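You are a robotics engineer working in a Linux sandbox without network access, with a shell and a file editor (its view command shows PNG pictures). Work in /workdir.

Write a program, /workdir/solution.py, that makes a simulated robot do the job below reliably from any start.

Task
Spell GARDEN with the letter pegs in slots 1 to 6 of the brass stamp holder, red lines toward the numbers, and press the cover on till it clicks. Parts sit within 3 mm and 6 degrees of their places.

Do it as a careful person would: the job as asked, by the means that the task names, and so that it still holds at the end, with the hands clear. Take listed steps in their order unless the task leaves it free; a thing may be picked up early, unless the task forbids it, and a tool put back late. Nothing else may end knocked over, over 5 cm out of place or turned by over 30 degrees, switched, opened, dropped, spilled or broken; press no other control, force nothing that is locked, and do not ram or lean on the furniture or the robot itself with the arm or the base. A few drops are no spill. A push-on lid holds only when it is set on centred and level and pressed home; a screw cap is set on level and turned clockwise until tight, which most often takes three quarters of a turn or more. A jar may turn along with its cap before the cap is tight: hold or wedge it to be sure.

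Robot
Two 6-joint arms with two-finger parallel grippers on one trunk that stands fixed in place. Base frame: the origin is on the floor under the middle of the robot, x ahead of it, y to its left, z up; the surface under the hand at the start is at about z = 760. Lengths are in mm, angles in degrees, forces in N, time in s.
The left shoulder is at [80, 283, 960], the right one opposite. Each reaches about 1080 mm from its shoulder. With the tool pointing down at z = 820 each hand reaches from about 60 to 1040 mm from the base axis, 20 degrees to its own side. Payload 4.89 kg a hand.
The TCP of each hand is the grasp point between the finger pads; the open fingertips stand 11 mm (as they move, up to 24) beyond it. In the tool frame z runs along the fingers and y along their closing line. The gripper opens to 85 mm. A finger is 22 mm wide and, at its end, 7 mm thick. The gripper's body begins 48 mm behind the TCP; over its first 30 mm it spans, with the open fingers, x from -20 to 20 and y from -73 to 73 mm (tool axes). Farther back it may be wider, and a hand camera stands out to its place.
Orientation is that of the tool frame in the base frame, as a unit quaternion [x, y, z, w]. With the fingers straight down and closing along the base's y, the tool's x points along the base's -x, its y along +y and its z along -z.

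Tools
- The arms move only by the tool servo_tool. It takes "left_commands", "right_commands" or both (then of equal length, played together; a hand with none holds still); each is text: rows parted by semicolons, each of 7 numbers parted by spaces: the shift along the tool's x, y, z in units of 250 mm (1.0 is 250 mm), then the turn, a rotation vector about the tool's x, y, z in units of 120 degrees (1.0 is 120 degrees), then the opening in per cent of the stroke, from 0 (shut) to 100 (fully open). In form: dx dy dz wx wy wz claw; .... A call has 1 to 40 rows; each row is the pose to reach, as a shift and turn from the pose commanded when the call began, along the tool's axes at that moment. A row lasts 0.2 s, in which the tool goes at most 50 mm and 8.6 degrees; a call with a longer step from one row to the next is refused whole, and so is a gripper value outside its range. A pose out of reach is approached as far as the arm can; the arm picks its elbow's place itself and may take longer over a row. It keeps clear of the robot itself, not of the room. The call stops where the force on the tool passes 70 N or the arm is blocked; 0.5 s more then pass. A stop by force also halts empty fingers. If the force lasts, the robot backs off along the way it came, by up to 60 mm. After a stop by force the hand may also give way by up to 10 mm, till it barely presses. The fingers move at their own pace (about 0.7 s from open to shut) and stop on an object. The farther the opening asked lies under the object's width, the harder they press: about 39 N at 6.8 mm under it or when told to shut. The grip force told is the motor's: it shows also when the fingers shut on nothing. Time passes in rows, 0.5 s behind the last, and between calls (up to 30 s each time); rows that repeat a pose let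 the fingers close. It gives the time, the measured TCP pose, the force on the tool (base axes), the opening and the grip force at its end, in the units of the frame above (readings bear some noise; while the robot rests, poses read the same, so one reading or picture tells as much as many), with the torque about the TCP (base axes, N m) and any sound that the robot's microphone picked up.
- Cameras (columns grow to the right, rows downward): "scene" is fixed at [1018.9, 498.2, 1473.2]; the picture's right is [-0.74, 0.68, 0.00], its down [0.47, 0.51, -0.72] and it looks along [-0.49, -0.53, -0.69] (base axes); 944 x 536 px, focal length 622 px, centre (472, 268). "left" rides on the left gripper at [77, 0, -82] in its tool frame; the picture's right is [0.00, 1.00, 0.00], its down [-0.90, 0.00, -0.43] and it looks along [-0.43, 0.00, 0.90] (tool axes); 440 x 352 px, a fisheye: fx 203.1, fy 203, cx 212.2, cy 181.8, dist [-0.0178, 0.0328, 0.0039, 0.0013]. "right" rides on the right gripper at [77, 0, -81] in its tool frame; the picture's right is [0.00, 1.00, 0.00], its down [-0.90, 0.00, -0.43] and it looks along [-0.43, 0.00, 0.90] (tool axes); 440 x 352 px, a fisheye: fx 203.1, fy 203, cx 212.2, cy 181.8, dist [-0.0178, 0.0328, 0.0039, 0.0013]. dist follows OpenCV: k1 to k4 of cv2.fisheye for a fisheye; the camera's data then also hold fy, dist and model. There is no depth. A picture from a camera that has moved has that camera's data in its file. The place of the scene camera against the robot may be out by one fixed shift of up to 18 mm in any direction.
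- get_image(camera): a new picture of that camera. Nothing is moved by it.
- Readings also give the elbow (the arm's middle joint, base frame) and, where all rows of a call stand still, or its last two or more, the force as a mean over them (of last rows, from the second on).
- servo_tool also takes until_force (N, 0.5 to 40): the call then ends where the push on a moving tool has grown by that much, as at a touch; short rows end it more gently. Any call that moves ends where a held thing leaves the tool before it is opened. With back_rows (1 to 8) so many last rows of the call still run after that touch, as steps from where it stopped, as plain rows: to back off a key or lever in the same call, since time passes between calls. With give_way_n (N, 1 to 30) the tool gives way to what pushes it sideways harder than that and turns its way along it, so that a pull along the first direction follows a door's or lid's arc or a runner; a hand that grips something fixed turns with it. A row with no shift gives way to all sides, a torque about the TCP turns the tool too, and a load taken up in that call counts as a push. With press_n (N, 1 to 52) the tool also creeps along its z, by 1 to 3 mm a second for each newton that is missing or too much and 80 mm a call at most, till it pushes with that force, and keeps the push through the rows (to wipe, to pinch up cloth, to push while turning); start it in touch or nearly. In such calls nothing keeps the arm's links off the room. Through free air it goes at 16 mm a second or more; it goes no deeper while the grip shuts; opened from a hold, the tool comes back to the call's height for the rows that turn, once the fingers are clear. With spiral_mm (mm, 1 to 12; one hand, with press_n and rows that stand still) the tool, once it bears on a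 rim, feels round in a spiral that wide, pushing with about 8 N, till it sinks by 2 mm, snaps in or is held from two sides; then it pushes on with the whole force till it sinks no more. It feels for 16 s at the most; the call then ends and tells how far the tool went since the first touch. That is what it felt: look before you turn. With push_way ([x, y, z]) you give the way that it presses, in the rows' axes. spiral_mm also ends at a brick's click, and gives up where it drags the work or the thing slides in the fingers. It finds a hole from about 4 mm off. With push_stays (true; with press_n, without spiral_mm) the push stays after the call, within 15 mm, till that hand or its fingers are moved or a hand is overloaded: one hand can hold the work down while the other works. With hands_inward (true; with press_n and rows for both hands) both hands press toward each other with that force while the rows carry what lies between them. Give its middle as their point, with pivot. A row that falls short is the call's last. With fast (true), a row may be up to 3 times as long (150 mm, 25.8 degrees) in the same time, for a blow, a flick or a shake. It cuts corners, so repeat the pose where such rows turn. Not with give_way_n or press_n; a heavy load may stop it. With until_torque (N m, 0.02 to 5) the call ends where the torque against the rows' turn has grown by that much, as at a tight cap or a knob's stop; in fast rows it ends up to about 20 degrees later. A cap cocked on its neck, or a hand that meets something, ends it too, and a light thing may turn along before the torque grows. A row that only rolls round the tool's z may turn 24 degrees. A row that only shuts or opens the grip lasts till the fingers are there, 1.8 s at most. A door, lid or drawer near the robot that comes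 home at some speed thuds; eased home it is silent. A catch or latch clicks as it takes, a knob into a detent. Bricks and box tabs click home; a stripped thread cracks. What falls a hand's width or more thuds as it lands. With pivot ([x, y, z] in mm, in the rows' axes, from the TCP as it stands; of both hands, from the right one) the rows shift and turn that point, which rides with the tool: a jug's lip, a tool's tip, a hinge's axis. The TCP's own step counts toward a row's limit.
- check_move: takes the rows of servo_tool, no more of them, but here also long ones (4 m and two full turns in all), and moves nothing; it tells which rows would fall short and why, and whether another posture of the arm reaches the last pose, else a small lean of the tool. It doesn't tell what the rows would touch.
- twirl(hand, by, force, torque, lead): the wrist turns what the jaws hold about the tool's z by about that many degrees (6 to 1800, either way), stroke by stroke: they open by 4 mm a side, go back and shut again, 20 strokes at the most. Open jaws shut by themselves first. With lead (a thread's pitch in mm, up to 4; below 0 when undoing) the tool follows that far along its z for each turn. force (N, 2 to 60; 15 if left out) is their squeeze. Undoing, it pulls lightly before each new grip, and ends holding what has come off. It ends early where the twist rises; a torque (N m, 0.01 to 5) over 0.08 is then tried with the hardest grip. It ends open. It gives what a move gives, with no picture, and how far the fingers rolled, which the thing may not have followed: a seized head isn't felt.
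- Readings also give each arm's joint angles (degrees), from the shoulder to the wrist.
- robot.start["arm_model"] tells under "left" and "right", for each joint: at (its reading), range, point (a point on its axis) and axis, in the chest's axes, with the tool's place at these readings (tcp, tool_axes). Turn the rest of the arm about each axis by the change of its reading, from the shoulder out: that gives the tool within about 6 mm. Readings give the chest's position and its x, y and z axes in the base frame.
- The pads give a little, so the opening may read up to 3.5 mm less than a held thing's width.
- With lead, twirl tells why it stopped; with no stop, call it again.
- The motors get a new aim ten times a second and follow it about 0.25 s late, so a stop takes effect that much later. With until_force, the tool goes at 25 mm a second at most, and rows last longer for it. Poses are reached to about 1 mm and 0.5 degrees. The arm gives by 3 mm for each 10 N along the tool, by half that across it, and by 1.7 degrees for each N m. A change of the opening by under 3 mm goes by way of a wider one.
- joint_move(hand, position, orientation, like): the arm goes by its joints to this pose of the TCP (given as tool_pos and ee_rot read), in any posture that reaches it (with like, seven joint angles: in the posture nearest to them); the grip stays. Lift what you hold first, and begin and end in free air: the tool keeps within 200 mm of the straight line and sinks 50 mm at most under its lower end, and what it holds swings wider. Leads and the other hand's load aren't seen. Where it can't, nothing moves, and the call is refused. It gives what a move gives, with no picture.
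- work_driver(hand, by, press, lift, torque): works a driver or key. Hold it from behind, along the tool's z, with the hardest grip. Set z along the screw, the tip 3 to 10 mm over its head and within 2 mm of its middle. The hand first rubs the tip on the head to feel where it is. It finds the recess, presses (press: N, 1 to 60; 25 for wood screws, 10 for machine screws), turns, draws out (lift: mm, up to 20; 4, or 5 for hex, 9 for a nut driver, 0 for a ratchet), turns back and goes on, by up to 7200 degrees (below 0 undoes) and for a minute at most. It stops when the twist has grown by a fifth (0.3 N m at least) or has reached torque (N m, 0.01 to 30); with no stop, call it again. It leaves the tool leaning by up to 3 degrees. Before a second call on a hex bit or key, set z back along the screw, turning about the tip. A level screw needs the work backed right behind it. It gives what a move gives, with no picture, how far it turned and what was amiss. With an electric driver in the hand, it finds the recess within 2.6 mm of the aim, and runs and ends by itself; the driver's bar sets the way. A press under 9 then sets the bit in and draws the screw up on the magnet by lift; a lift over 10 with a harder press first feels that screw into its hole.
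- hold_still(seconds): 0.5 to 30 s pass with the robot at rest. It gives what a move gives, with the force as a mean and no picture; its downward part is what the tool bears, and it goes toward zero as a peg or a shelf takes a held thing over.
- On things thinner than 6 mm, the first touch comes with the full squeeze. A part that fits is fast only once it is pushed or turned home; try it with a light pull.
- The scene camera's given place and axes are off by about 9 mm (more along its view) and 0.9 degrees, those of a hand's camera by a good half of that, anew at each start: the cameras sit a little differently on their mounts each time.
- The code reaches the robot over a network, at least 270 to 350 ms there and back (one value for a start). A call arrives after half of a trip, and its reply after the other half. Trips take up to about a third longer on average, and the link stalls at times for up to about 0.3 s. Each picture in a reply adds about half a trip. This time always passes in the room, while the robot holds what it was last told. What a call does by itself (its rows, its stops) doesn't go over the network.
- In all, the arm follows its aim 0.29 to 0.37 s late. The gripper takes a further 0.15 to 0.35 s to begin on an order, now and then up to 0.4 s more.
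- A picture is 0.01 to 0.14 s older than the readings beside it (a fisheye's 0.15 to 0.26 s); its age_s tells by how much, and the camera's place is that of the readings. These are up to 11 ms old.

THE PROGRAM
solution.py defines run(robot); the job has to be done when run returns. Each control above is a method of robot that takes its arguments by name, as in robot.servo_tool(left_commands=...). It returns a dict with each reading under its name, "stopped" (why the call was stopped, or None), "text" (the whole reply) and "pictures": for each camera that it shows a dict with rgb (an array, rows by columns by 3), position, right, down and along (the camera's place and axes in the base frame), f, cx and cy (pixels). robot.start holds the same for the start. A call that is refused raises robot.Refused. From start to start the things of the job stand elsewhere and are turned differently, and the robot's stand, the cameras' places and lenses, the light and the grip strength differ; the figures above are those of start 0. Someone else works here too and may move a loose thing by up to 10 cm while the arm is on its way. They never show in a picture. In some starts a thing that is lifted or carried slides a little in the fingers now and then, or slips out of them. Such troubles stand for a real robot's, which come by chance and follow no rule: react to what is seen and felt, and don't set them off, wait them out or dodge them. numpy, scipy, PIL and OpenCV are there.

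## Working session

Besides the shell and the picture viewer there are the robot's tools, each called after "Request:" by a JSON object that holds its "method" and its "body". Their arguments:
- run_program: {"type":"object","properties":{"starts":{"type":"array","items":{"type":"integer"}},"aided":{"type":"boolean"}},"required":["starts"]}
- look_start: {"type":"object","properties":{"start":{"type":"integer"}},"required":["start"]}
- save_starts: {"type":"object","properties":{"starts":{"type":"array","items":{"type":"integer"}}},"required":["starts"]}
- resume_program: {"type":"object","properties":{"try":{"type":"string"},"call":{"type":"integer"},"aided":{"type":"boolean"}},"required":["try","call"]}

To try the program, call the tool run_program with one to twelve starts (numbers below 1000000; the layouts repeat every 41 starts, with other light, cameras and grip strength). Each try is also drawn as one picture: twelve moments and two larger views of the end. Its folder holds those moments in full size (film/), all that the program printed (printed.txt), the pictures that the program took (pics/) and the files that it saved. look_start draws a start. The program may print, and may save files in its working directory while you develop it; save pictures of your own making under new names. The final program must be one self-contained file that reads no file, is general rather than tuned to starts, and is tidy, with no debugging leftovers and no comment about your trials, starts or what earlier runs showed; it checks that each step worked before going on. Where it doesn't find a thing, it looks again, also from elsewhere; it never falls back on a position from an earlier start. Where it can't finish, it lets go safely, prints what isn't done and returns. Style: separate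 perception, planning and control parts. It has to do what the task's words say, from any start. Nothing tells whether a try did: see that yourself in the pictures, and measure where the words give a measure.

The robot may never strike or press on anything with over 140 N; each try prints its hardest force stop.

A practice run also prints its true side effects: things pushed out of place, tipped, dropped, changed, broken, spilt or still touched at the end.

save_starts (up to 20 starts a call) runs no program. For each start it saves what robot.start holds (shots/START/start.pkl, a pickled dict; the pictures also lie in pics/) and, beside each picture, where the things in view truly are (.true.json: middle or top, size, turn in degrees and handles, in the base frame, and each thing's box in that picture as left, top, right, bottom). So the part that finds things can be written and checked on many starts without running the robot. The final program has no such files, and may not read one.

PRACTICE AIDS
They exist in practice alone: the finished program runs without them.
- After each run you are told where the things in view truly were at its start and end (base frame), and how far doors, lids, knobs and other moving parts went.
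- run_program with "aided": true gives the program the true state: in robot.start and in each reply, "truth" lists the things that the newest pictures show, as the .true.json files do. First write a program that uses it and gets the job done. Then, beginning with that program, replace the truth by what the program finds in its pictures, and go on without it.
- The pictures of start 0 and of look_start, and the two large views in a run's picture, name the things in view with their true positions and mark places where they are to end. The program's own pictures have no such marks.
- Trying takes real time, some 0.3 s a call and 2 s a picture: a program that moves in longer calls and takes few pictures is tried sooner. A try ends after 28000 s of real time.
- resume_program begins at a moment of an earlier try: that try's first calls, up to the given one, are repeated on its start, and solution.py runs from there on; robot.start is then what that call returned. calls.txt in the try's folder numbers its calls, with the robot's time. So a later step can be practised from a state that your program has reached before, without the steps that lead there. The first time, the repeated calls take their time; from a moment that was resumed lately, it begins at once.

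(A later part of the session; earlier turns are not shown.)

```bash
cd /workdir; ls; cat build.sh; wc -l parts/*; diff -r parts tmp/parts_047 && echo same; cat runs/047_start144/printed.txt | tail -30; tail -60 runs/047_start144/notes.txt
```

```text
__pycache__
build.sh
buildf.sh
check.py
crop.py
debug_tail.py
dev.py
ed.py
explib.py
faults.py
lab.py
measure.py
mkexp.py
mont.py
parts
pics
rep.py
runs
shots
solution.py
src
start0
t1.py
t10.py
t11.py
t12.py
t13.py
t14.py
t15.py
t16.py
t17.py
t18.py
t19.py
t2.py
t20.py
t21.py
t22.py
t23.py
t24.py
t25.py
t26.py
t27.py
t28.py
t29.py
t3.py
t30.py
t31.py
t32.py
t33.py
t34.py
t35.py
t36.py
t37.py
t38.py
t39.py
t4.py
t40.py
t41.py
t42.py
t43.py
t44.py
t45.py
t46.py
t47.py
t48.py
t49.py
t5.py
t50.py
t51.py
t52.py
t53.py
t54.py
t55.py
t56.py
t57.py
t58.py
t59.py
t6.py
t60.py
t61.py
t62.py
t63.py
t64.py
t65.py
t66.py
t67.py
t7.py
t8.py
t9.py
tmp
truth.py
vis0.py
#!/bin/bash
# build.sh [final]
cd /workdir; cat parts/[a-y]_*.py > solution.py; [ "$1" = final ] || cat debug_tail.py >> solution.py; python -m py_compile solution.py && wc -l solution.py
  155 parts/a_geometry.py
   65 parts/b_shapes.py
  271 parts/c_views.py
  195 parts/d_holder.py
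  345 parts/e_pegs.py
  361 parts/f_planning.py
  107 parts/g_control.py
  502 parts/h_job.py
 2001 total
same
GARDEN is set and the cover has clicked on.
 616.7       . right 9 {'until_force': 12} [631.2   3.1 836.5] err [-0.77 -2.13 11.11] F [-0.8, -1.4, 1.1] M [0.05, 0.04, -0.02] w 24.0 37.7 ['stopped in row 6 (right hand): the force on the tool changed by as much as was asked; the commanded pose now l']
 616.7     view75 right <lambda>/press_home/measure_load [631.2   3.1 836.5]
 616.7     < find_held_cover <[629.83   1.   805.71] yaw -176.3 z[-0.05  0.01  1.  ]> cpu 0.6
 620.3         TRUE clear cover [632.0, 1.0, 807.0] yaw -175.0 tilt 5 [779.0, 834.0]
 620.3       . right 11 {'until_force': 25} [632.    2.9 835.7] err [-3.04 -2.68 14.33] F [-0.2, -1.9, 2.7] M [0.09, 0.02, 0.17] w 24.0 37.7 ['stopped in row 9 (right hand): the force on the tool changed by as much as was asked; the commanded pose now l']
 620.3     view76 right press_on/fit_in/measure_load [632.    2.9 835.7]
 620.3     < find_held_cover <[628.67   0.86 805.21] yaw -177.0 z[-0.07  0.01  1.  ]> cpu 0.5
 623.0       . right 7 {'until_force': 3.0} [632.3   2.8 836.6] err [-5.12 -2.71 -0.1 ] F [0.7, -0.5, 0.2] M [0.08, -0.1, -0.05] w 24.0 37.8 ['stopped in row 4 (right hand): the force on the tool changed by as much as was asked; the commanded pose now l']
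 624.6         TRUE letter g peg [686.0, 4.0, 780.0] yaw -180.0 tilt 0 [761.0, 798.0]
 624.6         TRUE letter a peg [664.0, 4.0, 780.0] yaw -180.0 tilt 0 [761.0, 798.0]
 624.6         TRUE letter d peg [620.0, 4.0, 780.0] yaw -180.0 tilt 0 [761.0, 798.0]
 624.6         TRUE clear cover [632.0, 1.0, 809.0] yaw -176.0 tilt 5 [781.0, 836.0]
 624.6       . right 12 {'until_force': 3.0} [632.9   2.8 837.8] err [  0.62  -0.48 -15.87] F [0.2, -0.7, -0.8] M [0.05, 0.06, -0.06] w 24.0 37.7 ['stopped in row 4 (right hand): the force on the tool changed by as much as was asked; the commanded pose now l']
 634.5         TRUE stamp holder [631.0, 10.0, 777.0] yaw -178.0 tilt 0 [760.0, 795.0]
 634.5         TRUE letter g peg [686.0, 9.0, 779.0] yaw -178.0 tilt 0 [761.0, 798.0]
 634.5         TRUE letter a peg [664.0, 8.0, 779.0] yaw -178.0 tilt 0 [761.0, 798.0]
 634.5         TRUE letter r peg [642.0, 7.0, 779.0] yaw -178.0 tilt 0 [761.0, 798.0]
 634.5         TRUE letter d peg [620.0, 7.0, 779.0] yaw -178.0 tilt 0 [761.0, 798.0]
 634.5         TRUE letter n peg [577.0, 6.0, 779.0] yaw -178.0 tilt 0 [761.0, 798.0]
 634.5         TRUE clear cover [632.0, -1.0, 805.0] yaw -171.0 tilt 3 [780.0, 831.0]
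 634.5       . right 3 {'press_n': 3.0, 'spiral_mm': 4} [632.6   0.4 834.4] err [ 0.32 -2.88 -3.4 ] F [-2.0, -1.7, 0.8] M [-0.01, 0.01, -0.06] w 24.0 37.4 ['the right tool went since the first touch: [-0.1, -2.2, -3.0]', 'stopped in row 3 (right hand): it sank and bears again, or is held from two sides; the commanded pose is now t']
 634.5     view77 right <lambda>/press_home/measure_load [632.6   0.4 834.4]
 634.5     < find_held_cover <[630.41  -1.43 804.16] yaw -172.7 z[-0.03  0.01  1.  ]> cpu 0.5
 637.5         TRUE clear cover [632.0, 2.0, 805.0] yaw -174.0 tilt 2 [780.0, 831.0]
 637.5       . right 8 {'until_force': 12} [632.3   3.4 833.9] err [-3.13 -1.77  8.74] F [-1.4, 2.0, 2.8] M [0.09, 0.03, 0.05] w 24.0 37.8 ['stopped in row 6 (right hand): the force on the tool changed by as much as was asked; the commanded pose now l']
 637.5     view78 right <lambda>/press_home/measure_load [632.3   3.4 833.9]
 637.5     < find_held_cover <[631.29   2.23 804.01] yaw -174.8 z[-0.01  0.    1.  ]> cpu 0.5
 641.0         TRUE clear cover [632.0, 2.0, 805.0] yaw -174.0 tilt 1 [780.0, 831.0]
 641.0       . right 9 {'until_force': 25} [632.4   3.3 833.7] err [-1.17 -1.7  13.16] F [-3.7, -0.2, 1.7] M [0.05, -0.08, 0.13] w 24.0 36.6 ['stopped in row 9 (right hand): the force on the tool changed by as much as was asked; the commanded pose now l']
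 641.0     view79 right press_on/fit_in/measure_load [632.4   3.3 833.7]
 641.0     < find_held_cover <[631.88   2.23 803.99] yaw -174.8 z[-0.  0.  1.]> cpu 0.6
 644.3         TRUE clear cover [632.0, 4.0, 807.0] yaw -175.0 tilt 2 [781.0, 833.0]
 644.3       . right 5 {'until_force': 3.0} [632.4   5.1 835.3] err [-0.3   0.21  0.58] F [0.2, 0.4, -0.9] M [0.02, -0.03, 0.0] w 23.1 37.7 ['stopped in row 5 (right hand): the force on the tool changed by as much as was asked; the commanded pose now l']
 647.6         TRUE clear cover [632.0, 4.0, 824.0] yaw -175.0 tilt 1 [799.0, 850.0]
 647.6       . right 12 {'until_force': 3.0} [632.3   5.3 852.9] err [-0.37 -0.    0.  ] F [0.3, 0.5, -1.5] M [-0.01, 0.01, -0.01] w 23.1 37.2 []
 650.0         TRUE clear cover [633.0, 3.0, 859.0] yaw -175.0 tilt 1 [833.0, 885.0]
 650.0     view80 right fit_in/sight/measure_load [633.2   4.2 887.4]
 650.0     < find_held_cover <[632.33   3.38 856.99] yaw -174.8 z[0.01 0.   1.  ]> cpu 0.5
 650.0     < track_holder <[631.83   7.95 780.  ] yaw -179.5 z[0. 0. 1.]> cpu 0.1
 654.0         TRUE clear cover [632.0, 8.0, 827.0] yaw -176.0 tilt 2 [802.0, 853.0]
 654.0       . right 10 {'until_force': 4} [632.7   9.1 855.9] err [0.23 0.42 1.48] F [0.3, -0.8, -0.8] M [-0.01, -0.01, 0.0] w 23.1 37.7 []
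 654.0     view81 right fit_in/sight/measure_load [632.7   9.1 855.9]
 654.0     < find_held_cover <[632.1    7.82 826.15] yaw -176.5 z[-0.01  0.    1.  ]> cpu 0.5
 654.0     < track_holder <[631.93   7.89 780.  ] yaw -179.4 z[0. 0. 1.]> cpu 0.0
 656.9         TRUE clear cover [632.0, 8.0, 823.0] yaw -176.0 tilt 1 [797.0, 849.0]
 656.9       . right 4 {'until_force': 4} [632.2   9.2 851.6] err [-0.76  0.17 -0.14] F [-0.4, 0.2, 0.1] M [0.03, -0.01, -0.03] w 23.1 37.3 []
 658.8         TRUE clear cover [633.0, 7.0, 820.0] yaw -177.0 tilt 1 [795.0, 846.0]
 658.8       . right 11 {'until_force': 3.0} [633.2   8.3 848.6] err [ 0.24 -0.73 18.86] F [0.1, -0.6, 0.6] M [0.04, -0.03, -0.04] w 23.1 37.6 ['stopped in row 6 (right hand): the force on the tool changed by as much as was asked; the commanded pose now l']
 667.0         TRUE clear cover [631.0, 8.0, 807.0] yaw -179.0 tilt 2 [780.0, 835.0]
 667.0       . right 3 {'press_n': 3.0, 'spiral_mm': 4} [632.    8.7 835.9] err [ -0.96  -0.33 -12.7 ] F [-1.3, -0.1, 0.2] M [-0.06, -0.01, 0.0] w 23.1 37.5 ['the right tool went since the first touch: [-1.0, 0.4, -13.0]', 'stopped in row 3 (right hand): it sank and bears again, or is held from two sides; the commanded pose is now t']
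 667.0     view82 right <lambda>/press_home/measure_load [632.    8.7 835.9]
 667.0     < find_held_cover <[630.5    7.86 806.21] yaw -179.9 z[0.02 0.   1.  ]> cpu 0.5
 670.1         TRUE clear cover [631.0, 8.0, 805.0] yaw -180.0 tilt 0 [780.0, 830.0]
 670.1       . right 8 {'until_force': 12} [631.    8.3 833.5] err [-1.95 -0.43  8.79] F [-2.5, -0.5, 1.6] M [0.05, -0.04, 0.0] w 23.4 37.7 ['heard: snap', 'stopped in row 6 (right hand): the force on the tool changed by as much as was asked; the commanded pose now l']
 671.9      . right 1 {} [632.1   7.9 833.8] err [-0.1  -0.81  0.2 ] F [-0.3, 0.3, -0.8] M [-0.03, 0.01, -0.01] w 39.9 0.0 []
 673.5  > restore [S]
 673.5  > restore [B]
 673.5  > restore [T]
 678.0  PRINT GARDEN is set and the cover has clicked on.
 678.0  END real 674 cpu 60
```

```bash
cd /workdir; cat parts/h_job.py
```

```text
class Arms:
    """Both arms. One works at a time, while the other waits at its own side."""

    def __init__(self, robot, scene):
        self.scene = scene
        self.by_side = {side: Arm(robot, side) for side in ("left", "right")}
        self.parked = set()

    def __iter__(self):
        return iter(self.by_side.values())

    def __getitem__(self, side):
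        return self.by_side[side]

    def nearest(self, point):
        """The arm that holds something, else the one nearer to the point."""
        return min(self, key=lambda arm: (not arm.grip, norm(point - arm.kinematics.base)))

    def park(self, arm):
        if arm not in self.parked:
            base = arm.kinematics.base
            place = [base[0] + 440, base[1] + 110 * np.sign(base[1]), self.scene.table + 220]
            arm.travel(Pose(place, DOWN), self.scene.table + TRAVEL_HEIGHT)
            self.parked.add(arm)

    def go(self, arm, goal, opening=FULL_OPENING):
        for other in self:
            if other is not arm:
                self.park(other)
        self.parked.discard(arm)
        if not arm.grip:
            arm.opening = opening
        arm.travel(goal, self.scene.table + TRAVEL_HEIGHT)


# ======================================================================================
# Looking about
# ======================================================================================

# A sight is the camera's distance from what it aims at, and the tool's yaw and tilt.
OVERVIEW = (255, 0, 0)
SEARCH_SIGHTS = [OVERVIEW, (205, 0, 0), (220, 0, 20), (220, 0, -20)]
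STATIONS = {"left": [(805, 60), (615, 60), (615, 250), (805, 250), (805, 440), (615, 440)],
            "right": [(805, -130), (615, -130), (615, -340), (805, -340)]}
OTHER_STATIONS = {"left": [(700, -20), (560, 150), (850, 150), (700, 350), (560, 540), (780, 560)],
                  "right": [(560, -40), (850, -40), (700, -240), (560, -460), (800, -460)]}
CALIBRATION_VIEWS = [((215, 0, 0), 0), ((215, 0, 0), 130), ((215, 0, 0), -130), ((160, 0, 25), 0), ((190, 0, -20), 0),
                     ((150, -80, 0), 0), ((150, 80, 0), 0)]  # a sight, and how far left of the holder it aims


def in_working_area(point):
    return 420 < point[0] < 930 and abs(point[1]) < 660


class Lookout:
    """Takes the hands' cameras about and keeps the scene up to date."""

    def __init__(self, arms, scene, planner):
        self.arms, self.scene, self.planner = arms, scene, planner
        self.search_sights = itertools.cycle(SEARCH_SIGHTS)

    def look(self, arm, target, sights):
        """Views of a point from those sights that the arm can take."""
        views = []
        for sight in sights:
            tool = self.planner.viewpoint(arm.side, arm.camera.mount, target, *sight)
            if tool:
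                tool = tool.at_height(max(tool.p[2], self.scene.table + TRAVEL_HEIGHT)) if arm.grip else tool
                self.arms.go(arm, tool)
                views.append(arm.photograph())
        return views

    def overviews(self, arm, places, sight=OVERVIEW):
        """Views from above of one place after the other, each taken when it is asked for."""
        for x, y in places:
            yield from self.look(arm, np.array([x, y, self.scene.table]), [sight])

    def find_holder(self, arm):
        """Search for the holder; where it shows only far off, look again from right above it."""
        scene = self.scene
        x, y = scene.holder.p[:2] if scene.holder else (670, 40)
        around = [(x, y), (x + 20, y + 110), (x + 20, y - 110), (x - 90, y), (x + 110, y)]
        for view in self.overviews(arm, around + STATIONS[arm.side] + OTHER_STATIONS[arm.side]):
            holder = find_holder(view, scene.table, scene.filled)
            if holder and view.grain(holder.p) > 1.3:
                closer = next(self.overviews(arm, [holder.p[:2]]), None)
                holder = closer and find_holder(closer, scene.table, scene.filled)
            if holder:
                scene.holder = holder
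                return
        raise Trouble("the holder is not to be seen")

    def follow_holder(self, arm, view, screens=NOTHING):
        """Refit the holder to a view; if it has been moved, find it again and give False."""
        holder = track_holder(view, self.scene.holder, self.scene.filled, screens)
        if holder:
            self.scene.holder = holder
        else:
            self.find_holder(arm)
        return holder is not None

    def calibrate(self, arm):
        """Measure how the camera sits on the hand, from views all round the empty holder."""
        scene = self.scene
        for attempt in range(4):
            if attempt or not scene.holder:
                self.find_holder(arm)
            views = []
            for (distance, yaw, tilt), aside in CALIBRATION_VIEWS:
                sight = distance + 10 * attempt, yaw + 12 * attempt, tilt
                views += self.look(arm, scene.holder.p + [0, aside, 0], [sight])
            bodies = [spot_holder(view, scene.table)[0] for view in views]
            middle = np.median([body.p for body in bodies], 0)
            pairs = [(view, body) for view, body in zip(views, bodies) if norm(body.p - middle) < 30]
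            if len(pairs) >= 6 - attempt // 2:
                holder, share = calibrate(arm.camera, *zip(*pairs), scene.table)
                if share > 0.75 - 0.05 * attempt:
                    scene.holder, scene.table = holder, holder.p[2] - HOLDER_HEIGHT
                    return
                arm.camera.mount = arm.camera.given_mount
        raise Trouble(f"the {arm.side} camera could not be calibrated")

    def first_survey(self):
        views = []
        for arm in self.arms:
            self.calibrate(arm)
            views += self.overviews(arm, STATIONS[arm.side])
        self.note_all(views)
        self.scene.spare_homes = {peg.letter: peg.pose for peg in self.scene.pegs
                                  if peg.letter and peg.letter not in WORD and peg.upright}

    def survey(self, stations):
        """Look over the whole working area again, each time from another sight."""
        sight = next(self.search_sights)
        self.note_all([view for arm in self.arms for view in self.overviews(arm, stations[arm.side], sight)])

    def note_all(self, views):
        self.scene.cover = find_cover(views, self.scene.table, self.scene.cover) or self.scene.cover
        self.scene.spots = even_spots(views, self.scene.table)
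        self.note_pegs(views, in_working_area)

    def note_pegs(self, views, wanted):
        """Enter the pegs that the views show, and drop those that they speak against."""
        found = find_pegs(views, self.scene.table, wanted, self.scene.holder, self.scene.filled)
        standing, kept = {peg.letter for peg in found if peg.upright} - {None}, []
        for old in self.scene.pegs:
            twin = next((peg for peg in found if norm(peg.middle - old.middle) < 18), None)
            seen = best_views(views, old.middle, 2)
            if twin:
                twin.examined = old.examined and twin.upright and twin.letter == old.letter
                twin.letter = twin.letter or old.letter
            elif not (old.letter in standing or wanted(old.middle) and seen and evidence_for(seen, old.pose) < 0.3):
                kept.append(old)
        self.scene.set_pegs(kept + found)

    def search_around(self, point):
        """Look over the neighbourhood of a point afresh."""
        scene, arm, (x, y) = self.scene, self.arms.nearest(point), point[:2]
        views = list(self.overviews(arm, [(x - 10, y - 60), (x + 110, y), (x - 10, y + 60)]))
        closest_first = sorted(views, key=lambda view: view.grain(scene.holder.p))
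        holder = next(filter(None, (find_holder(view, scene.table, scene.filled) for view in closest_first)), None)
        if holder and not is_at(holder, scene.holder, 5, 2):
            self.find_holder(arm)
        scene.cover = scene.cover or find_cover(views, scene.table)
        self.note_pegs(views, lambda place: in_working_area(place) and norm((place - point)[:2]) < 170)

    def examine(self, peg):
        """Look at a peg closely, from the side of its letter if it lies."""
        face, middle = peg.pose.R[:, 2], peg.middle
        yaw = heading(-face) if abs(face[2]) < 0.9 else 0.0
        arm = self.arms.nearest(middle)
        views = self.look(arm, middle, [(165, yaw - 35, -15), (150, yaw, 25), (165, yaw + 35, -15)])
        if len(views) < 2:
            views += self.look(arm, middle, [(160, -60, 0), (160, 60, 0)])
        self.note_pegs(views, lambda place: norm((place - middle)[:2]) < 75)
        for other in self.scene.pegs:
            other.examined |= norm(other.middle - middle) < 25

    def candidate(self, letter):
        """The peg with this letter, else a fallen one whose letter is hidden; examined if it isn't upright."""
        scene = self.scene
        for stations in (None, OTHER_STATIONS, STATIONS):
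            if stations:
                self.survey(stations)
            for _ in range(12):
                peg = scene.peg(letter)
                if peg and (peg.upright or peg.examined):
                    return peg
                doubtful = [other for other in scene.pegs if not other.examined and (stations or not other.letter)]
                peg = peg or min(doubtful, key=lambda other: other.likeness, default=None)
                if not peg:
                    break
                self.examine(peg)
            hidden = [peg for peg in scene.pegs if not peg.letter and not peg.upright]
            if hidden:
                return max(hidden, key=lambda peg: peg.evidence)
        raise Trouble(f"the peg {letter} is not to be seen")

    def examine_cover(self):
        """Look at the cover closely from several sides, searching for it if it isn't where it was."""
        scene = self.scene
        for attempt, stations in enumerate((None, None, OTHER_STATIONS, STATIONS, None)):
            if stations:
                self.survey(stations)
            if scene.cover:
                place, yaw = scene.cover.p, wrap(2 * scene.cover.yaw + 180) / 2 + 20 * attempt
                sights = [(165, yaw - 50, 0), (185, yaw, -20), (170, yaw, 30), (165, yaw + 50, 0)]
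                views = self.look(self.arms.nearest(place), place, sights)
                scene.cover = find_cover(views, scene.table, scene.cover, 0.55 - 0.03 * attempt)
                if scene.cover:
                    return
                self.search_around(place)
        raise Trouble("the cover is not to be seen")


# ======================================================================================
# The job
# ======================================================================================

SHANK_LENGTH = PEG_LENGTH - HEAD_LENGTH
PIN_HEIGHT = 15.0
PEG_PUSH, COVER_PUSH = 9.0, 3.0  # under more, a cover with only one foot on its pin tilts and wedges


class Job:
    """Sets the six pegs and then the cover, checking each step and taking it up again if it failed."""

    def __init__(self, robot):
        self.scene = Scene()
        self.arms = Arms(robot, self.scene)
        self.planner = Planner(self.scene, {arm.side: arm.kinematics for arm in self.arms})
        self.lookout = Lookout(self.arms, self.scene, self.planner)
        self.covered, self.letter_in_hand = False, None
        self.doubted, self.missed, self.patience = [], [], 20

    def do(self):
        if not self.persist(self.lookout.first_survey, tries=2):
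            return
        for _ in range(3):
            for slot in range(len(WORD)):
                if slot not in self.scene.filled:
                    self.persist(self.set_letter, slot)
            if self.persist(self.proofread) and len(self.scene.filled) == len(WORD):
                self.covered = self.persist(self.set_cover)
                break
        for letter in self.scene.spare_homes:
            self.persist(self.restore, letter)

    def persist(self, step, *arguments, tries=5):
        """Run a step until it works, tidying up after each failure; False if it never does."""
        for _ in range(min(tries, self.patience)):
            try:
                self.tidy_up()
                step(*arguments)
                return True
            except (Trouble, ValueError, IndexError) as trouble:
                print(f"{step.__name__}: {trouble}")
                self.patience -= 1
                if getattr(trouble, "place", None) is not None:
                    self.doubted.append(trouble.place)
        return False

    def tidy_up(self):
        """Put down whatever a hand still holds, and look where things may have changed."""
        for arm in self.arms:
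            if arm.grip:
                self.put_down(arm, self.planner.refuges(arm.side, arm.grip, arm.pose))
        while self.doubted:
            self.lookout.search_around(self.doubted.pop())

    def finish(self):
        self.doubted, self.patience = [], 4
        for arm in self.arms:
            self.persist(self.arms.park, arm, tries=2)
        undone = [f"{letter} is not in slot {slot + 1}" for slot, letter in enumerate(WORD)
                  if slot not in self.scene.filled]
        undone += [] if self.covered else ["the cover is not on"]
        print("Not done: " + "; ".join(undone) if undone else f"{WORD} is set and the cover has clicked on.")

    # ---- Taking and putting down

    def take(self, arm, tool, grip):
        """Go in along the fingers to this pose and close on the thing there."""
        entry = arm.aim
        above = tool @ Pose([0, 0, (tool.inv() @ entry).p[2] + 4])
        arm.feel([(above, 4.0), (tool @ Pose([0, 0, -4]), 4.0), (tool, 2.0)], force=4)
        opening = arm.opening
        if norm(arm.pose.p - tool.p) > 5:
            problem = "a finger met something"
        elif not arm.close_on(grip, tool):
            problem = "the fingers closed on nothing"
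        else:
            return
        self.planner.failed.append(tool)
        self.release(arm, opening)
        raise Trouble(problem, tool.p)

    def release(self, arm, opening):
        """Open the fingers and draw them back until they are clear."""
        arm.open(opening)
        arm.play(line(arm.aim, self.planner.approach(arm.aim, opening), 10.0))

    def put_down(self, arm, places):
        """Lower what the hand holds onto the first of these places that is free; no place is tried twice."""
        grip = arm.grip
        for place in itertools.islice(places, 4):
            tool = place @ grip.tool
            self.arms.go(arm, tool.shifted(SAFE_HEIGHT * UP))
            landed = arm.feel([(tool.shifted((BOARD_HEIGHT + 3) * UP), 5.0), (tool.shifted(-8 * UP), 1.5)], force=3)
            self.scene.spots = [spot for spot in self.scene.spots if norm((spot - place.p)[:2]) > 35]
            if landed and arm.pose.p[2] < tool.p[2] + BOARD_HEIGHT + 6:
                rest = arm.pose @ grip.tool.inv()
                self.release(arm, grip.width + 10)
                if grip.solid is COVER:
                    self.scene.cover = rest
                else:
                    self.scene.pegs.append(Peg(rest, self.letter_in_hand))
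                return
        raise Trouble("there is no free place to put something down")

    def above(self, arm, place, height):
        """The tool's pose that holds its load this high above a place in the holder's frame."""
        return (self.scene.holder @ place).shifted(height * UP) @ arm.grip.tool

    def left_to_go(self, arm, place):
        return arm.pose.p[2] - self.above(arm, place, 0).p[2]

    def measure_load(self, arm):
        """Measure how the load sits in the fingers; gives the view, and the load as it stands in it."""
        view, grip = arm.photograph(), arm.grip
        pose = arm.pose @ grip.tool.inv()
        pose = find_held_cover(view, pose) if grip.solid is COVER else find_held_peg(view, pose, self.letter_in_hand)
        if not pose:
            raise Trouble(f"what the {arm.side} hand holds sits badly in the fingers")
        grip.tool = pose.inv() @ arm.pose
        return view, grip.solid.at(pose).grown(1.0)

    def sight(self, arm):
        """Measure the load and the holder in one picture; False if the holder had been moved."""
        return self.lookout.follow_holder(arm, *self.measure_load(arm))

    def fit_in(self, arm, place, depth, push, is_home):
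        """Lower the arm's load to a place in the holder's frame until is_home(); slot or pins guide its last depth.

        A load that doesn't go in is set level, drawn out, and tried anew a little turned. One that holds against
        being drawn out is felt in again instead, for it would lift the holder.
        """
        def lower(force, *legs):
            return arm.feel([(self.above(arm, aim, height), step) for height, step in legs], force)

        for turn in (0.0, 1.3, -1.3, 0.0):
            aim = place @ Pose(R=rot_z(turn))
            self.arms.go(arm, self.above(arm, aim, SAFE_HEIGHT - HOLDER_HEIGHT + depth))
            if not self.sight(arm) or lower(4, (depth + 26, 4.0), (depth + 5, 4.0)) or not self.sight(arm):
                continue
            lower(4, (depth + 3, 1.0))
            lower(push, (depth + 1, 1.5), (depth - 5, 1.5), (-4, 3.0))
            stuck = abs(self.left_to_go(arm, place) - depth) < 6
            for _ in range(3):
                if stuck:
                    arm.search(push, width=4)
                if is_home():
                    return
                self.measure_load(arm)
                lower(push, (max(self.left_to_go(arm, place), 0) + 1, 1.0))
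                stuck = arm.feel([(arm.aim.shifted((depth + 3) * UP), 1.5)], push)
                if not stuck:
                    break
        raise Trouble("the way into the holder is not free", self.scene.holder.p)

    # ---- The pegs

    def fetch(self, letter, grips, goal):
        """Get a peg into a hand that can bring it to goal(), regripping as needed; None if it is there already."""
        for _ in range(10):
            peg = self.lookout.candidate(letter)
            if peg.letter == letter and is_at(peg.pose, goal()):
                return None
            pickup = peg.upright and self.planner.delivery(peg.pose, grips, goal(), self.scene.solids(peg))
            if pickup:
                return self.pick_peg(peg, pickup)
            plan = self.planner.regrip(peg, grips, goal())
            if not plan:
                raise Trouble("a peg lies where no hand can take it", peg.middle)
            self.put_down(self.pick_peg(peg, plan[0]), plan[1])
        raise Trouble(f"the peg {letter} does not come to stand")

    def set_letter(self, slot):
        scene = self.scene
        arm = self.fetch(WORD[slot], setting_grips(slot, scene.filled), lambda: scene.seat(slot))
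        if arm:
            self.insert(arm, slot)
        else:
            scene.pegs.remove(scene.peg(WORD[slot]))
        scene.filled = tuple(sorted(scene.filled + (slot,)))

    def restore(self, letter):
        """Stand a spare peg back in its place if something that fell has upset it."""
        home, peg = self.scene.spare_homes[letter], self.scene.peg(letter)
        upset = not peg or not is_at(peg.pose, home, 35, 20)
        if upset and any(norm((place - home.p)[:2]) < 170 for arm in self.arms for place in arm.losses):
            arm = self.fetch(letter, PLAIN_GRIPS, lambda: home)
            if arm:
                self.put_down(arm, [home.at_height(self.scene.table + PEG_LENGTH)])

    def pick_peg(self, peg, pickup):
        """Take a last look at a peg and grip it; gives the arm that holds it.

        Where that look misses the peg but a search then finds it in the same place, the search is believed.
        """
        arm, scene = self.arms[pickup.side], self.scene
        self.arms.go(arm, self.planner.approach(peg.pose @ pickup.grip.tool, pickup.opening), pickup.opening)
        seen = confirm_peg(arm.photograph(), peg, scene.table, scene.solids(peg))
        if not seen and all(norm(peg.middle - place) > 5 for place in self.missed):
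            self.missed.append(peg.middle)
            raise Trouble("the peg is not where it was", peg.middle)
        seen = seen or peg
        scene.pegs[scene.pegs.index(peg)] = seen
        if seen.letter != peg.letter or seen.pose.apart(peg.pose)[1] > 25:
            raise Trouble("the peg is not as it was read")
        self.take(arm, seen.pose @ pickup.grip.tool, pickup.grip)
        scene.pegs.remove(seen)
        self.letter_in_hand = seen.letter
        return arm

    def insert(self, arm, slot):
        place = seat(slot).shifted([0.6 * free_side(slot, self.scene.filled), 0, 0])
        self.fit_in(arm, place, SHANK_LENGTH, PEG_PUSH, lambda: self.left_to_go(arm, place) < SHANK_LENGTH - 6)
        self.release(arm, arm.grip.width + 8)
        self.check_seated(arm, slot)

    def check_seated(self, arm, slot):
        scene, view = self.scene, arm.photograph()
        scene.holder = track_holder(view, scene.holder, scene.filled + (slot,)) or scene.holder
        peg = refine_peg([view], scene.seat(slot))
        if peg.letter != WORD[slot] or not is_at(peg.pose, scene.seat(slot)):
            raise Trouble("the peg is not down in its slot", scene.holder.p)

    def proofread(self):
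        """Read the word in the holder; a slot that doesn't show its letter counts as empty again."""
        scene = self.scene
        arm = self.arms.nearest(scene.cover.p if scene.cover else scene.holder.p)
        yaw = wrap(2 * scene.holder.yaw + 180) / 2
        views = self.lookout.look(arm, scene.holder.p, [(160, yaw, 15)])
        if not views or not self.lookout.follow_holder(arm, views[0]):
            raise Trouble("the holder is not where it was")
        likeness = letters_seated(views, scene.holder, scene.filled)
        scene.filled = tuple(slot for slot in scene.filled if not 0 < likeness[slot] < 0.7)

    # ---- The cover

    def set_cover(self):
        for _ in range(5):
            self.lookout.examine_cover()
            plan = self.planner.cover_delivery(self.scene.cover)
            if plan:
                self.press_on(self.pick_cover(plan[0]), plan[1])
                return
            plan = self.planner.cover_relay()
            if not plan:
                raise Trouble("the cover lies where no hand can take it")
            self.put_down(self.pick_cover(plan[0]), plan[1])
        raise Trouble("the cover does not come to stand")

    def pick_cover(self, pickup):
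        arm, scene = self.arms[pickup.side], self.scene
        opening = pickup.opening + 4
        self.arms.go(arm, self.planner.approach(scene.cover @ pickup.grip.tool, opening), opening)
        cover, plate, knob = fit_cover([arm.photograph()], scene.cover, [1, 1, 0.5, 0, 0.5, 1], (3, 2, 2))
        if max(plate, knob) < 0.4:
            raise Trouble("the cover is not as it was seen")
        self.take(arm, cover @ pickup.grip.tool, pickup.grip)
        scene.cover = None
        return arm

    def press_on(self, arm, place):
        arm.clicked = False
        self.fit_in(arm, place, PIN_HEIGHT, COVER_PUSH, lambda: self.press_home(arm, place))
        self.release(arm, arm.grip.width + 16)

    def press_home(self, arm, place):
        """Press the cover until it has clicked; False if a foot stands on top of its pin or no click comes."""
        for force in (12, 25):
            if not arm.clicked:
                self.measure_load(arm)
                cover = self.scene.holder.inv() @ arm.pose @ arm.grip.tool.inv()
                if (cover(FEET) - place(FEET))[:, 2].max() > PIN_HEIGHT - 4:
                    return False
            arm.feel([(self.above(arm, place, -force / 3 - 5), 1.5)], force)
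            if arm.clicked:
                return True
        return False


def run(robot):
    job = Job(robot)
    try:
        job.do()
    finally:
        job.finish()
```

```bash
cd /workdir; grep -n "" runs/047_start144/notes.txt | awk -F: '$1>0' | sed -n '/ 59[0-9]\./,/ 616.7 /p' | cut -c1-260 | head -70
```

```text
38:            Peg(N mid [ 591.33 -274.27  787.05] yaw 9.3 z[0. 0. 1.] like 0.98 ev 1.40)
39:            Peg(E mid [662.6  192.6  786.81] yaw 179.0 z[0. 0. 1.] like 0.97 ev 1.11)
40:            Peg(T mid [618.22 300.59 786.93] yaw -14.9 z[0. 0. 1.] like 0.96 ev 0.95)
41:            Peg(None mid [722.11 393.97 773.06] yaw 174.0 z[ 0.1   0.99 -0.02] like 0.00 ev 1.31)
42:            Peg(None mid [481.03 311.44 769.81] yaw 11.3 z[-0.99 -0.1  -0.02] like 0.00 ev 1.43)
43:            Peg(None mid [ 756.54 -226.27  772.93] yaw -91.0 z[ 0.99 -0.02  0.12] like 0.00 ev 1.16)] cpu 11.2
44: 105.0  > set_letter [0]
45: 105.0   > candidate [G]
46: 105.0    > examine [Peg(None mid [722.11 393.97 773.06] yaw 174.0 z[ 0.1   0.99 -0.02] like 0.00 ev 1.31)]
47: 141.5       . left 1 {} [725.4 398.5 864.6] err [-1.05  0.96  1.65] F [-0.6, -0.2, 0.3] M [0.03, 0.0, 0.0] w 85.3 0.1 []
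48: 141.5     view25 left candidate/examine/look [725.4 398.5 864.6]
49: 146.4     view26 left candidate/examine/look [717.4 343.8 834.6]
50: 151.4     view27 left candidate/examine/look [720.2 398.  862.1]
51: 151.4     < find_pegs [Peg(A mid [721.74 394.63 772.46] yaw -6.7 z[0.12 0.99 0.01] like 0.96 ev 1.28)] cpu 0.5
52: 151.4    > examine [Peg(None mid [481.03 311.44 769.81] yaw 11.3 z[-0.99 -0.1  -0.02] like 0.00 ev 1.43)]
53: 156.0     view28 left candidate/examine/look [475.9 314.8 858.6]
54: 160.8     view29 left candidate/examine/look [532.8 317.5 834.6]
55: 165.9     view30 left candidate/examine/look [477.1 308.3 860.1]
56: 165.9     < find_pegs [Peg(G mid [481.34 311.11 770.25] yaw 40.4 z[-1.   -0.08 -0.02] like 0.94 ev 1.52)] cpu 0.5
57: 165.9   < candidate Peg(G mid [481.34 311.11 770.25] yaw 40.4 z[-1.   -0.08 -0.02] like 0.94 ev 1.52) cpu 1.4
58: 165.9   < regrip [Pickup(right w26 open 38 cost 4.1 <[-23.39   0.     4.5 ] yaw -0.0 z[ 0.87 -0.   -0.5 ]>) _] cpu 1.0
59: 165.9   > pick_peg [Peg(G mid [481.34 311.11 770.25] yaw 40.4 z[-1.   -0.08 -0.02] like 0.94 ev 1.52)
60:            Pickup(right w26 open 38 cost 4.1 <[-23.39   0.     4.5 ] yaw -0.0 z[ 0.87 -0.   -0.5 ]>)]
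61: 178.0    view31 right set_letter/fetch/pick_peg [429.9 306.2 845.4]
62: 178.0    < confirm_peg Peg(G mid [481.39 310.89 770.89] yaw 23.5 z[-1.   -0.08 -0.03] like 0.94 ev 1.82) cpu 0.0
63: 178.0    > take [right <[457.83 308.73 793.62] yaw -175.6 z[ 0.52  0.05 -0.85]>]
64: 182.8       . right 17 {'until_force': 4} [456.4 308.7 794.8] err [-1.43 -0.03  1.18] F [-0.6, -0.6, -0.5] M [0.0, -0.01, -0.02] w 38.4 0.0 []
65: 184.6         TRUE letter g peg [481.0, 311.0, 771.0] yaw -160.0 tilt 90 [760.0, 781.0]
66: 184.6       . right 1 {} [456.3 308.7 794.7] err [-0.81 -0.02  0.49] F [-0.7, -0.4, 1.2] M [-0.05, 0.04, 0.03] w 26.4 37.8 []
67: 184.6   < pick_peg right cpu 0.1
68: 184.6   > put_down [right]
69: 189.8        TRUE letter g peg [571.0, 167.0, 852.0] yaw 129.0 tilt 21 [829.0, 875.0]
70: 192.3        TRUE letter g peg [600.0, 121.0, 838.0] yaw 125.0 tilt 3 [819.0, 857.0]
71: 196.9        TRUE letter g peg [598.0, 121.0, 779.0] yaw 125.0 tilt 3 [760.0, 798.0]
72: 196.9      . right 23 {'until_force': 3} [613.1  99.5 804.6] err [-0.86 -0.35  9.6 ] F [0.0, -0.5, 0.4] M [0.04, 0.07, 0.01] w 26.4 37.3 ['stopped in row 19 (right hand): the force on the tool changed by as much as was asked; the commanded pose now ']
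73: 198.5        TRUE letter g peg [598.0, 121.0, 778.0] yaw 125.0 tilt 0 [760.0, 797.0]
74: 198.5      . right 1 {} [613.1  99.5 804.6] err [-0.86 -0.35  0.  ] F [-0.3, -0.4, 1.1] M [0.01, 0.01, 0.01] w 36.8 0.2 []
75: 201.1   > candidate [G]
76: 201.1   < candidate Peg(G mid [599.21 119.76 780.15] yaw 124.6 z[-0. -0.  1.] like 0.00 ev 0.00) cpu 0.0
77: 201.1   > pick_peg [Peg(G mid [599.21 119.76 780.15] yaw 124.6 z[-0. -0.  1.] like 0.00 ev 0.00)
78:            Pickup(left w26 open 38 cost 2.1 <[ 0.    0.   13.01] yaw -0.0 z[ 0.  0. -1.]>)]
79: 210.0    view32 left set_letter/fetch/pick_peg [598.5 120.9 842. ]
80: 210.0    < confirm_peg Peg(G mid [597.82 121.06 778.5 ] yaw 124.4 z[0. 0. 1.] like 0.98 ev 2.11) cpu 0.2
81: 210.0    > take [left <[597.82 121.06 810.01] yaw 124.4 z[ 0.  0. -1.]>]
82: 213.8       . left 11 {'until_force': 4} [598.3 120.  810.1] err [ 0.48 -1.06  0.09] F [0.7, 0.4, -0.6] M [0.01, 0.04, -0.01] w 38.4 0.1 []
83: 215.6       . left 1 {} [598.2 120.  810.2] err [ 0.14 -0.53  0.15] F [-0.3, 0.5, -0.1] M [0.0, -0.03, 0.0] w 26.2 38.2 []
84: 215.6   < pick_peg left cpu 0.2
85: 215.6   > insert [left 0]
86: 215.6    > fit_in [left <[-55.   0.  18.] yaw 0.0 z[0. 0. 1.]> 19.00 9.00]
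87: 220.1         TRUE letter g peg [687.0, 5.0, 839.0] yaw -180.0 tilt 0 [821.0, 858.0]
88: 220.1     view33 left fit_in/sight/measure_load [688.1   5.1 871.1]
89: 220.1     < find_held_peg <[686.93   4.89 857.65] yaw -179.7 z[0. 0. 1.]> cpu 0.0
90: 220.1     < track_holder <[631.83   4.56 780.  ] yaw -179.5 z[0. 0. 1.]> cpu 0.0
91: 223.6         TRUE letter g peg [686.0, 4.0, 803.0] yaw -180.0 tilt 0 [784.0, 822.0]
92: 223.6       . left 10 {'until_force': 4} [687.    4.5 835. ] err [-0.97 -0.65 -0.45] F [0.4, -0.1, -0.2] M [0.01, 0.01, 0.0] w 26.2 37.5 []
93: 223.6     view34 left fit_in/sight/measure_load [687.    4.5 835. ]
94: 223.6     < find_held_peg <[685.83   4.29 821.54] yaw -179.5 z[0. 0. 1.]> cpu 0.0
95: 223.6     < track_holder <[631.68   4.44 780.  ] yaw -179.5 z[0. 0. 1.]> cpu 0.0
96: 225.5         TRUE letter g peg [687.0, 4.0, 801.0] yaw -180.0 tilt 1 [782.0, 820.0]
97: 225.5       . left 2 {'until_force': 4} [688.1   4.  832.7] err [ 0.27 -1.04 -0.76] F [-0.1, 0.5, 0.4] M [0.0, -0.01, 0.01] w 26.2 37.6 []
98: 228.9         TRUE letter g peg [687.0, 5.0, 779.0] yaw -180.0 tilt 0 [761.0, 798.0]
99: 228.9       . left 12 {'until_force': 9.0} [687.8   4.6 811.4] err [-0.03 -0.44  3.94] F [-0.4, 1.1, 7.3] M [-0.05, 0.12, -0.02] w 26.2 37.9 []
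100: 231.1      . left 1 {} [687.8   4.5 811.5] err [-0.03 -0.54  4.04] F [0.7, -0.3, 0.4] M [-0.01, -0.02, 0.0] w 33.6 0.1 []
101: 232.8    > check_seated [left 0]
102: 232.8     view35 left set_letter/insert/check_seated [687.9   4.7 843.9]
103: 232.8     < track_holder <[631.82   4.86 780.  ] yaw -179.8 z[0. 0. 1.]> cpu 0.0
104: 232.8  > set_letter [1]
105: 232.8   > candidate [A]
106: 232.8   < candidate Peg(A mid [721.74 394.63 772.46] yaw -6.7 z[0.12 0.99 0.01] like 0.96 ev 1.28) cpu 0.0
107: 232.8   < regrip [Pickup(left w21 open 33 cost 3.0 <[ -0.   -21.03   3.14] yaw 90.0 z[ 0.    0.87 -0.5 ]>) _] cpu 0.7
```

```bash
cd /workdir; awk '/> set_cover/{f=1} f' runs/047_start144/notes.txt | cut -c1-280 | head -52
```

```text
 546.9  > set_cover []
 546.9   > examine_cover []
 551.7    view67 right set_cover/examine_cover/look [ 668.  -163.2  865.2]
 555.9    view68 right set_cover/examine_cover/look [ 639.5 -146.8  886.8]
 559.8    view69 right set_cover/examine_cover/look [ 714.  -135.2  845.9]
 564.9    view70 right set_cover/examine_cover/look [ 666.9 -119.8  864.9]
 564.9    < find_cover <[ 649.74 -142.38  787.66] yaw 98.5 z[-0.01  0.05  1.  ]> cpu 7.4
 564.9   > pick_cover [Pickup(right w24 open 36 cost 2.3 <[ 0.    0.   31.13] yaw 90.0 z[ 0.  0. -1.]>)]
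 576.7    view71 right persist/set_cover/pick_cover [ 649.4 -139.   843.1]
 576.7    > take [right <[ 649.45 -140.91  818.98] yaw -171.6 z[ 0.01 -0.05 -1.  ]>]
 580.2       . right 10 {'until_force': 4} [ 649.4 -140.5  819.7] err [-0.05  0.41  0.72] F [0.3, -0.2, 1.1] M [-0.01, -0.03, -0.02] w 40.3 0.0 []
 581.8       . right 1 {} [ 649.4 -140.5  819.8] err [-0.03  0.21  0.46] F [-0.4, -1.2, 0.2] M [0.0, 0.0, -0.01] w 23.8 37.8 []
 581.8   < pick_cover right cpu 0.1
 581.8   > press_on [right <[ 0.  0. 24.] yaw 0.0 z[0. 0. 1.]>]
 581.8    > fit_in [right <[ 0.  0. 24.] yaw 0.0 z[0. 0. 1.]> 15.00 3.00]
 586.5         TRUE clear cover [631.0, 4.0, 859.0] yaw -179.0 tilt 1 [833.0, 885.0]
 586.5     view72 right fit_in/sight/measure_load [631.    3.6 889.8]
 586.5     < find_held_cover <[631.62   3.49 858.61] yaw -179.3 z[0. 0. 1.]> cpu 0.5
 586.5     < track_holder <[632.09   4.17 780.  ] yaw -179.7 z[0. 0. 1.]> cpu 0.1
 590.6         TRUE clear cover [631.0, 4.0, 825.0] yaw -180.0 tilt 1 [799.0, 851.0]
 590.6       . right 10 {'until_force': 4} [631.1   4.  855.9] err [-0.29 -0.29  0.72] F [-0.4, 0.3, -0.6] M [-0.03, 0.02, -0.01] w 23.8 38.1 []
 590.6     view73 right fit_in/sight/measure_load [631.1   4.  855.9]
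 590.6     < find_held_cover <[632.1    3.83 824.46] yaw -179.4 z[0. 0. 1.]> cpu 0.5
 590.6     < track_holder <[632.03   3.99 780.  ] yaw -179.8 z[0. 0. 1.]> cpu 0.0
 593.2         TRUE clear cover [631.0, 4.0, 824.0] yaw -177.0 tilt 1 [799.0, 850.0]
 593.2       . right 3 {'until_force': 4} [631.4   4.3 853.5] err [0.39 0.13 0.06] F [0.2, -1.4, -1.0] M [-0.03, -0.01, 0.01] w 24.0 38.3 []
 595.1         TRUE clear cover [632.0, 4.0, 820.0] yaw -177.0 tilt 1 [795.0, 846.0]
 595.1       . right 11 {'until_force': 3.0} [631.6   3.8 849.8] err [ 0.59 -0.37 18.36] F [0.7, -0.1, 0.2] M [-0.02, 0.06, 0.0] w 24.0 37.8 ['stopped in row 6 (right hand): the force on the tool changed by as much as was asked; the commanded pose now l']
 613.7         TRUE clear cover [632.0, 0.0, 808.0] yaw -175.0 tilt 5 [779.0, 837.0]
 613.7       . right 3 {'press_n': 3.0, 'spiral_mm': 4} [630.8   2.4 837.2] err [ -0.21  -1.77 -12.6 ] F [-0.5, -0.2, 0.1] M [0.05, 0.0, -0.04] w 24.0 37.8 ['the right tool went since the first touch: [-0.9, -1.6, -12.4]', 'stopped in row 3 (right hand): it sank and bears again, 
 613.7     view74 right <lambda>/press_home/measure_load [630.8   2.4 837.2]
 613.7     < find_held_cover <[631.87   0.5  806.87] yaw -175.3 z[-0.03  0.02  1.  ]> cpu 0.5
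 616.7         TRUE clear cover [632.0, 1.0, 807.0] yaw -175.0 tilt 6 [779.0, 835.0]
 616.7       . right 9 {'until_force': 12} [631.2   3.1 836.5] err [-0.77 -2.13 11.11] F [-0.8, -1.4, 1.1] M [0.05, 0.04, -0.02] w 24.0 37.7 ['stopped in row 6 (right hand): the force on the tool changed by as much as was asked; the commanded pose now l']
 616.7     view75 right <lambda>/press_home/measure_load [631.2   3.1 836.5]
 616.7     < find_held_cover <[629.83   1.   805.71] yaw -176.3 z[-0.05  0.01  1.  ]> cpu 0.6
 620.3         TRUE clear cover [632.0, 1.0, 807.0] yaw -175.0 tilt 5 [779.0, 834.0]
 620.3       . right 11 {'until_force': 25} [632.    2.9 835.7] err [-3.04 -2.68 14.33] F [-0.2, -1.9, 2.7] M [0.09, 0.02, 0.17] w 24.0 37.7 ['stopped in row 9 (right hand): the force on the tool changed by as much as was asked; the commanded pose now l']
 620.3     view76 right press_on/fit_in/measure_load [632.    2.9 835.7]
 620.3     < find_held_cover <[628.67   0.86 805.21] yaw -177.0 z[-0.07  0.01  1.  ]> cpu 0.5
 623.0       . right 7 {'until_force': 3.0} [632.3   2.8 836.6] err [-5.12 -2.71 -0.1 ] F [0.7, -0.5, 0.2] M [0.08, -0.1, -0.05] w 24.0 37.8 ['stopped in row 4 (right hand): the force on the tool changed by as much as was asked; the commanded pose now l']
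 624.6         TRUE letter g peg [686.0, 4.0, 780.0] yaw -180.0 tilt 0 [761.0, 798.0]
 624.6         TRUE letter a peg [664.0, 4.0, 780.0] yaw -180.0 tilt 0 [761.0, 798.0]
 624.6         TRUE letter d peg [620.0, 4.0, 780.0] yaw -180.0 tilt 0 [761.0, 798.0]
 624.6         TRUE clear cover [632.0, 1.0, 809.0] yaw -176.0 tilt 5 [781.0, 836.0]
 624.6       . right 12 {'until_force': 3.0} [632.9   2.8 837.8] err [  0.62  -0.48 -15.87] F [0.2, -0.7, -0.8] M [0.05, 0.06, -0.06] w 24.0 37.7 ['stopped in row 4 (right hand): the force on the tool changed by as much as was asked; the commanded pose now l']
 634.5         TRUE stamp holder [631.0, 10.0, 777.0] yaw -178.0 tilt 0 [760.0, 795.0]
 634.5         TRUE letter g peg [686.0, 9.0, 779.0] yaw -178.0 tilt 0 [761.0, 798.0]
 634.5         TRUE letter a peg [664.0, 8.0, 779.0] yaw -178.0 tilt 0 [761.0, 798.0]
 634.5         TRUE letter r peg [642.0, 7.0, 779.0] yaw -178.0 tilt 0 [761.0, 798.0]
 634.5         TRUE letter d peg [620.0, 7.0, 779.0] yaw -178.0 tilt 0 [761.0, 798.0]
 634.5         TRUE letter n peg [577.0, 6.0, 779.0] yaw -178.0 tilt 0 [761.0, 798.0]
```

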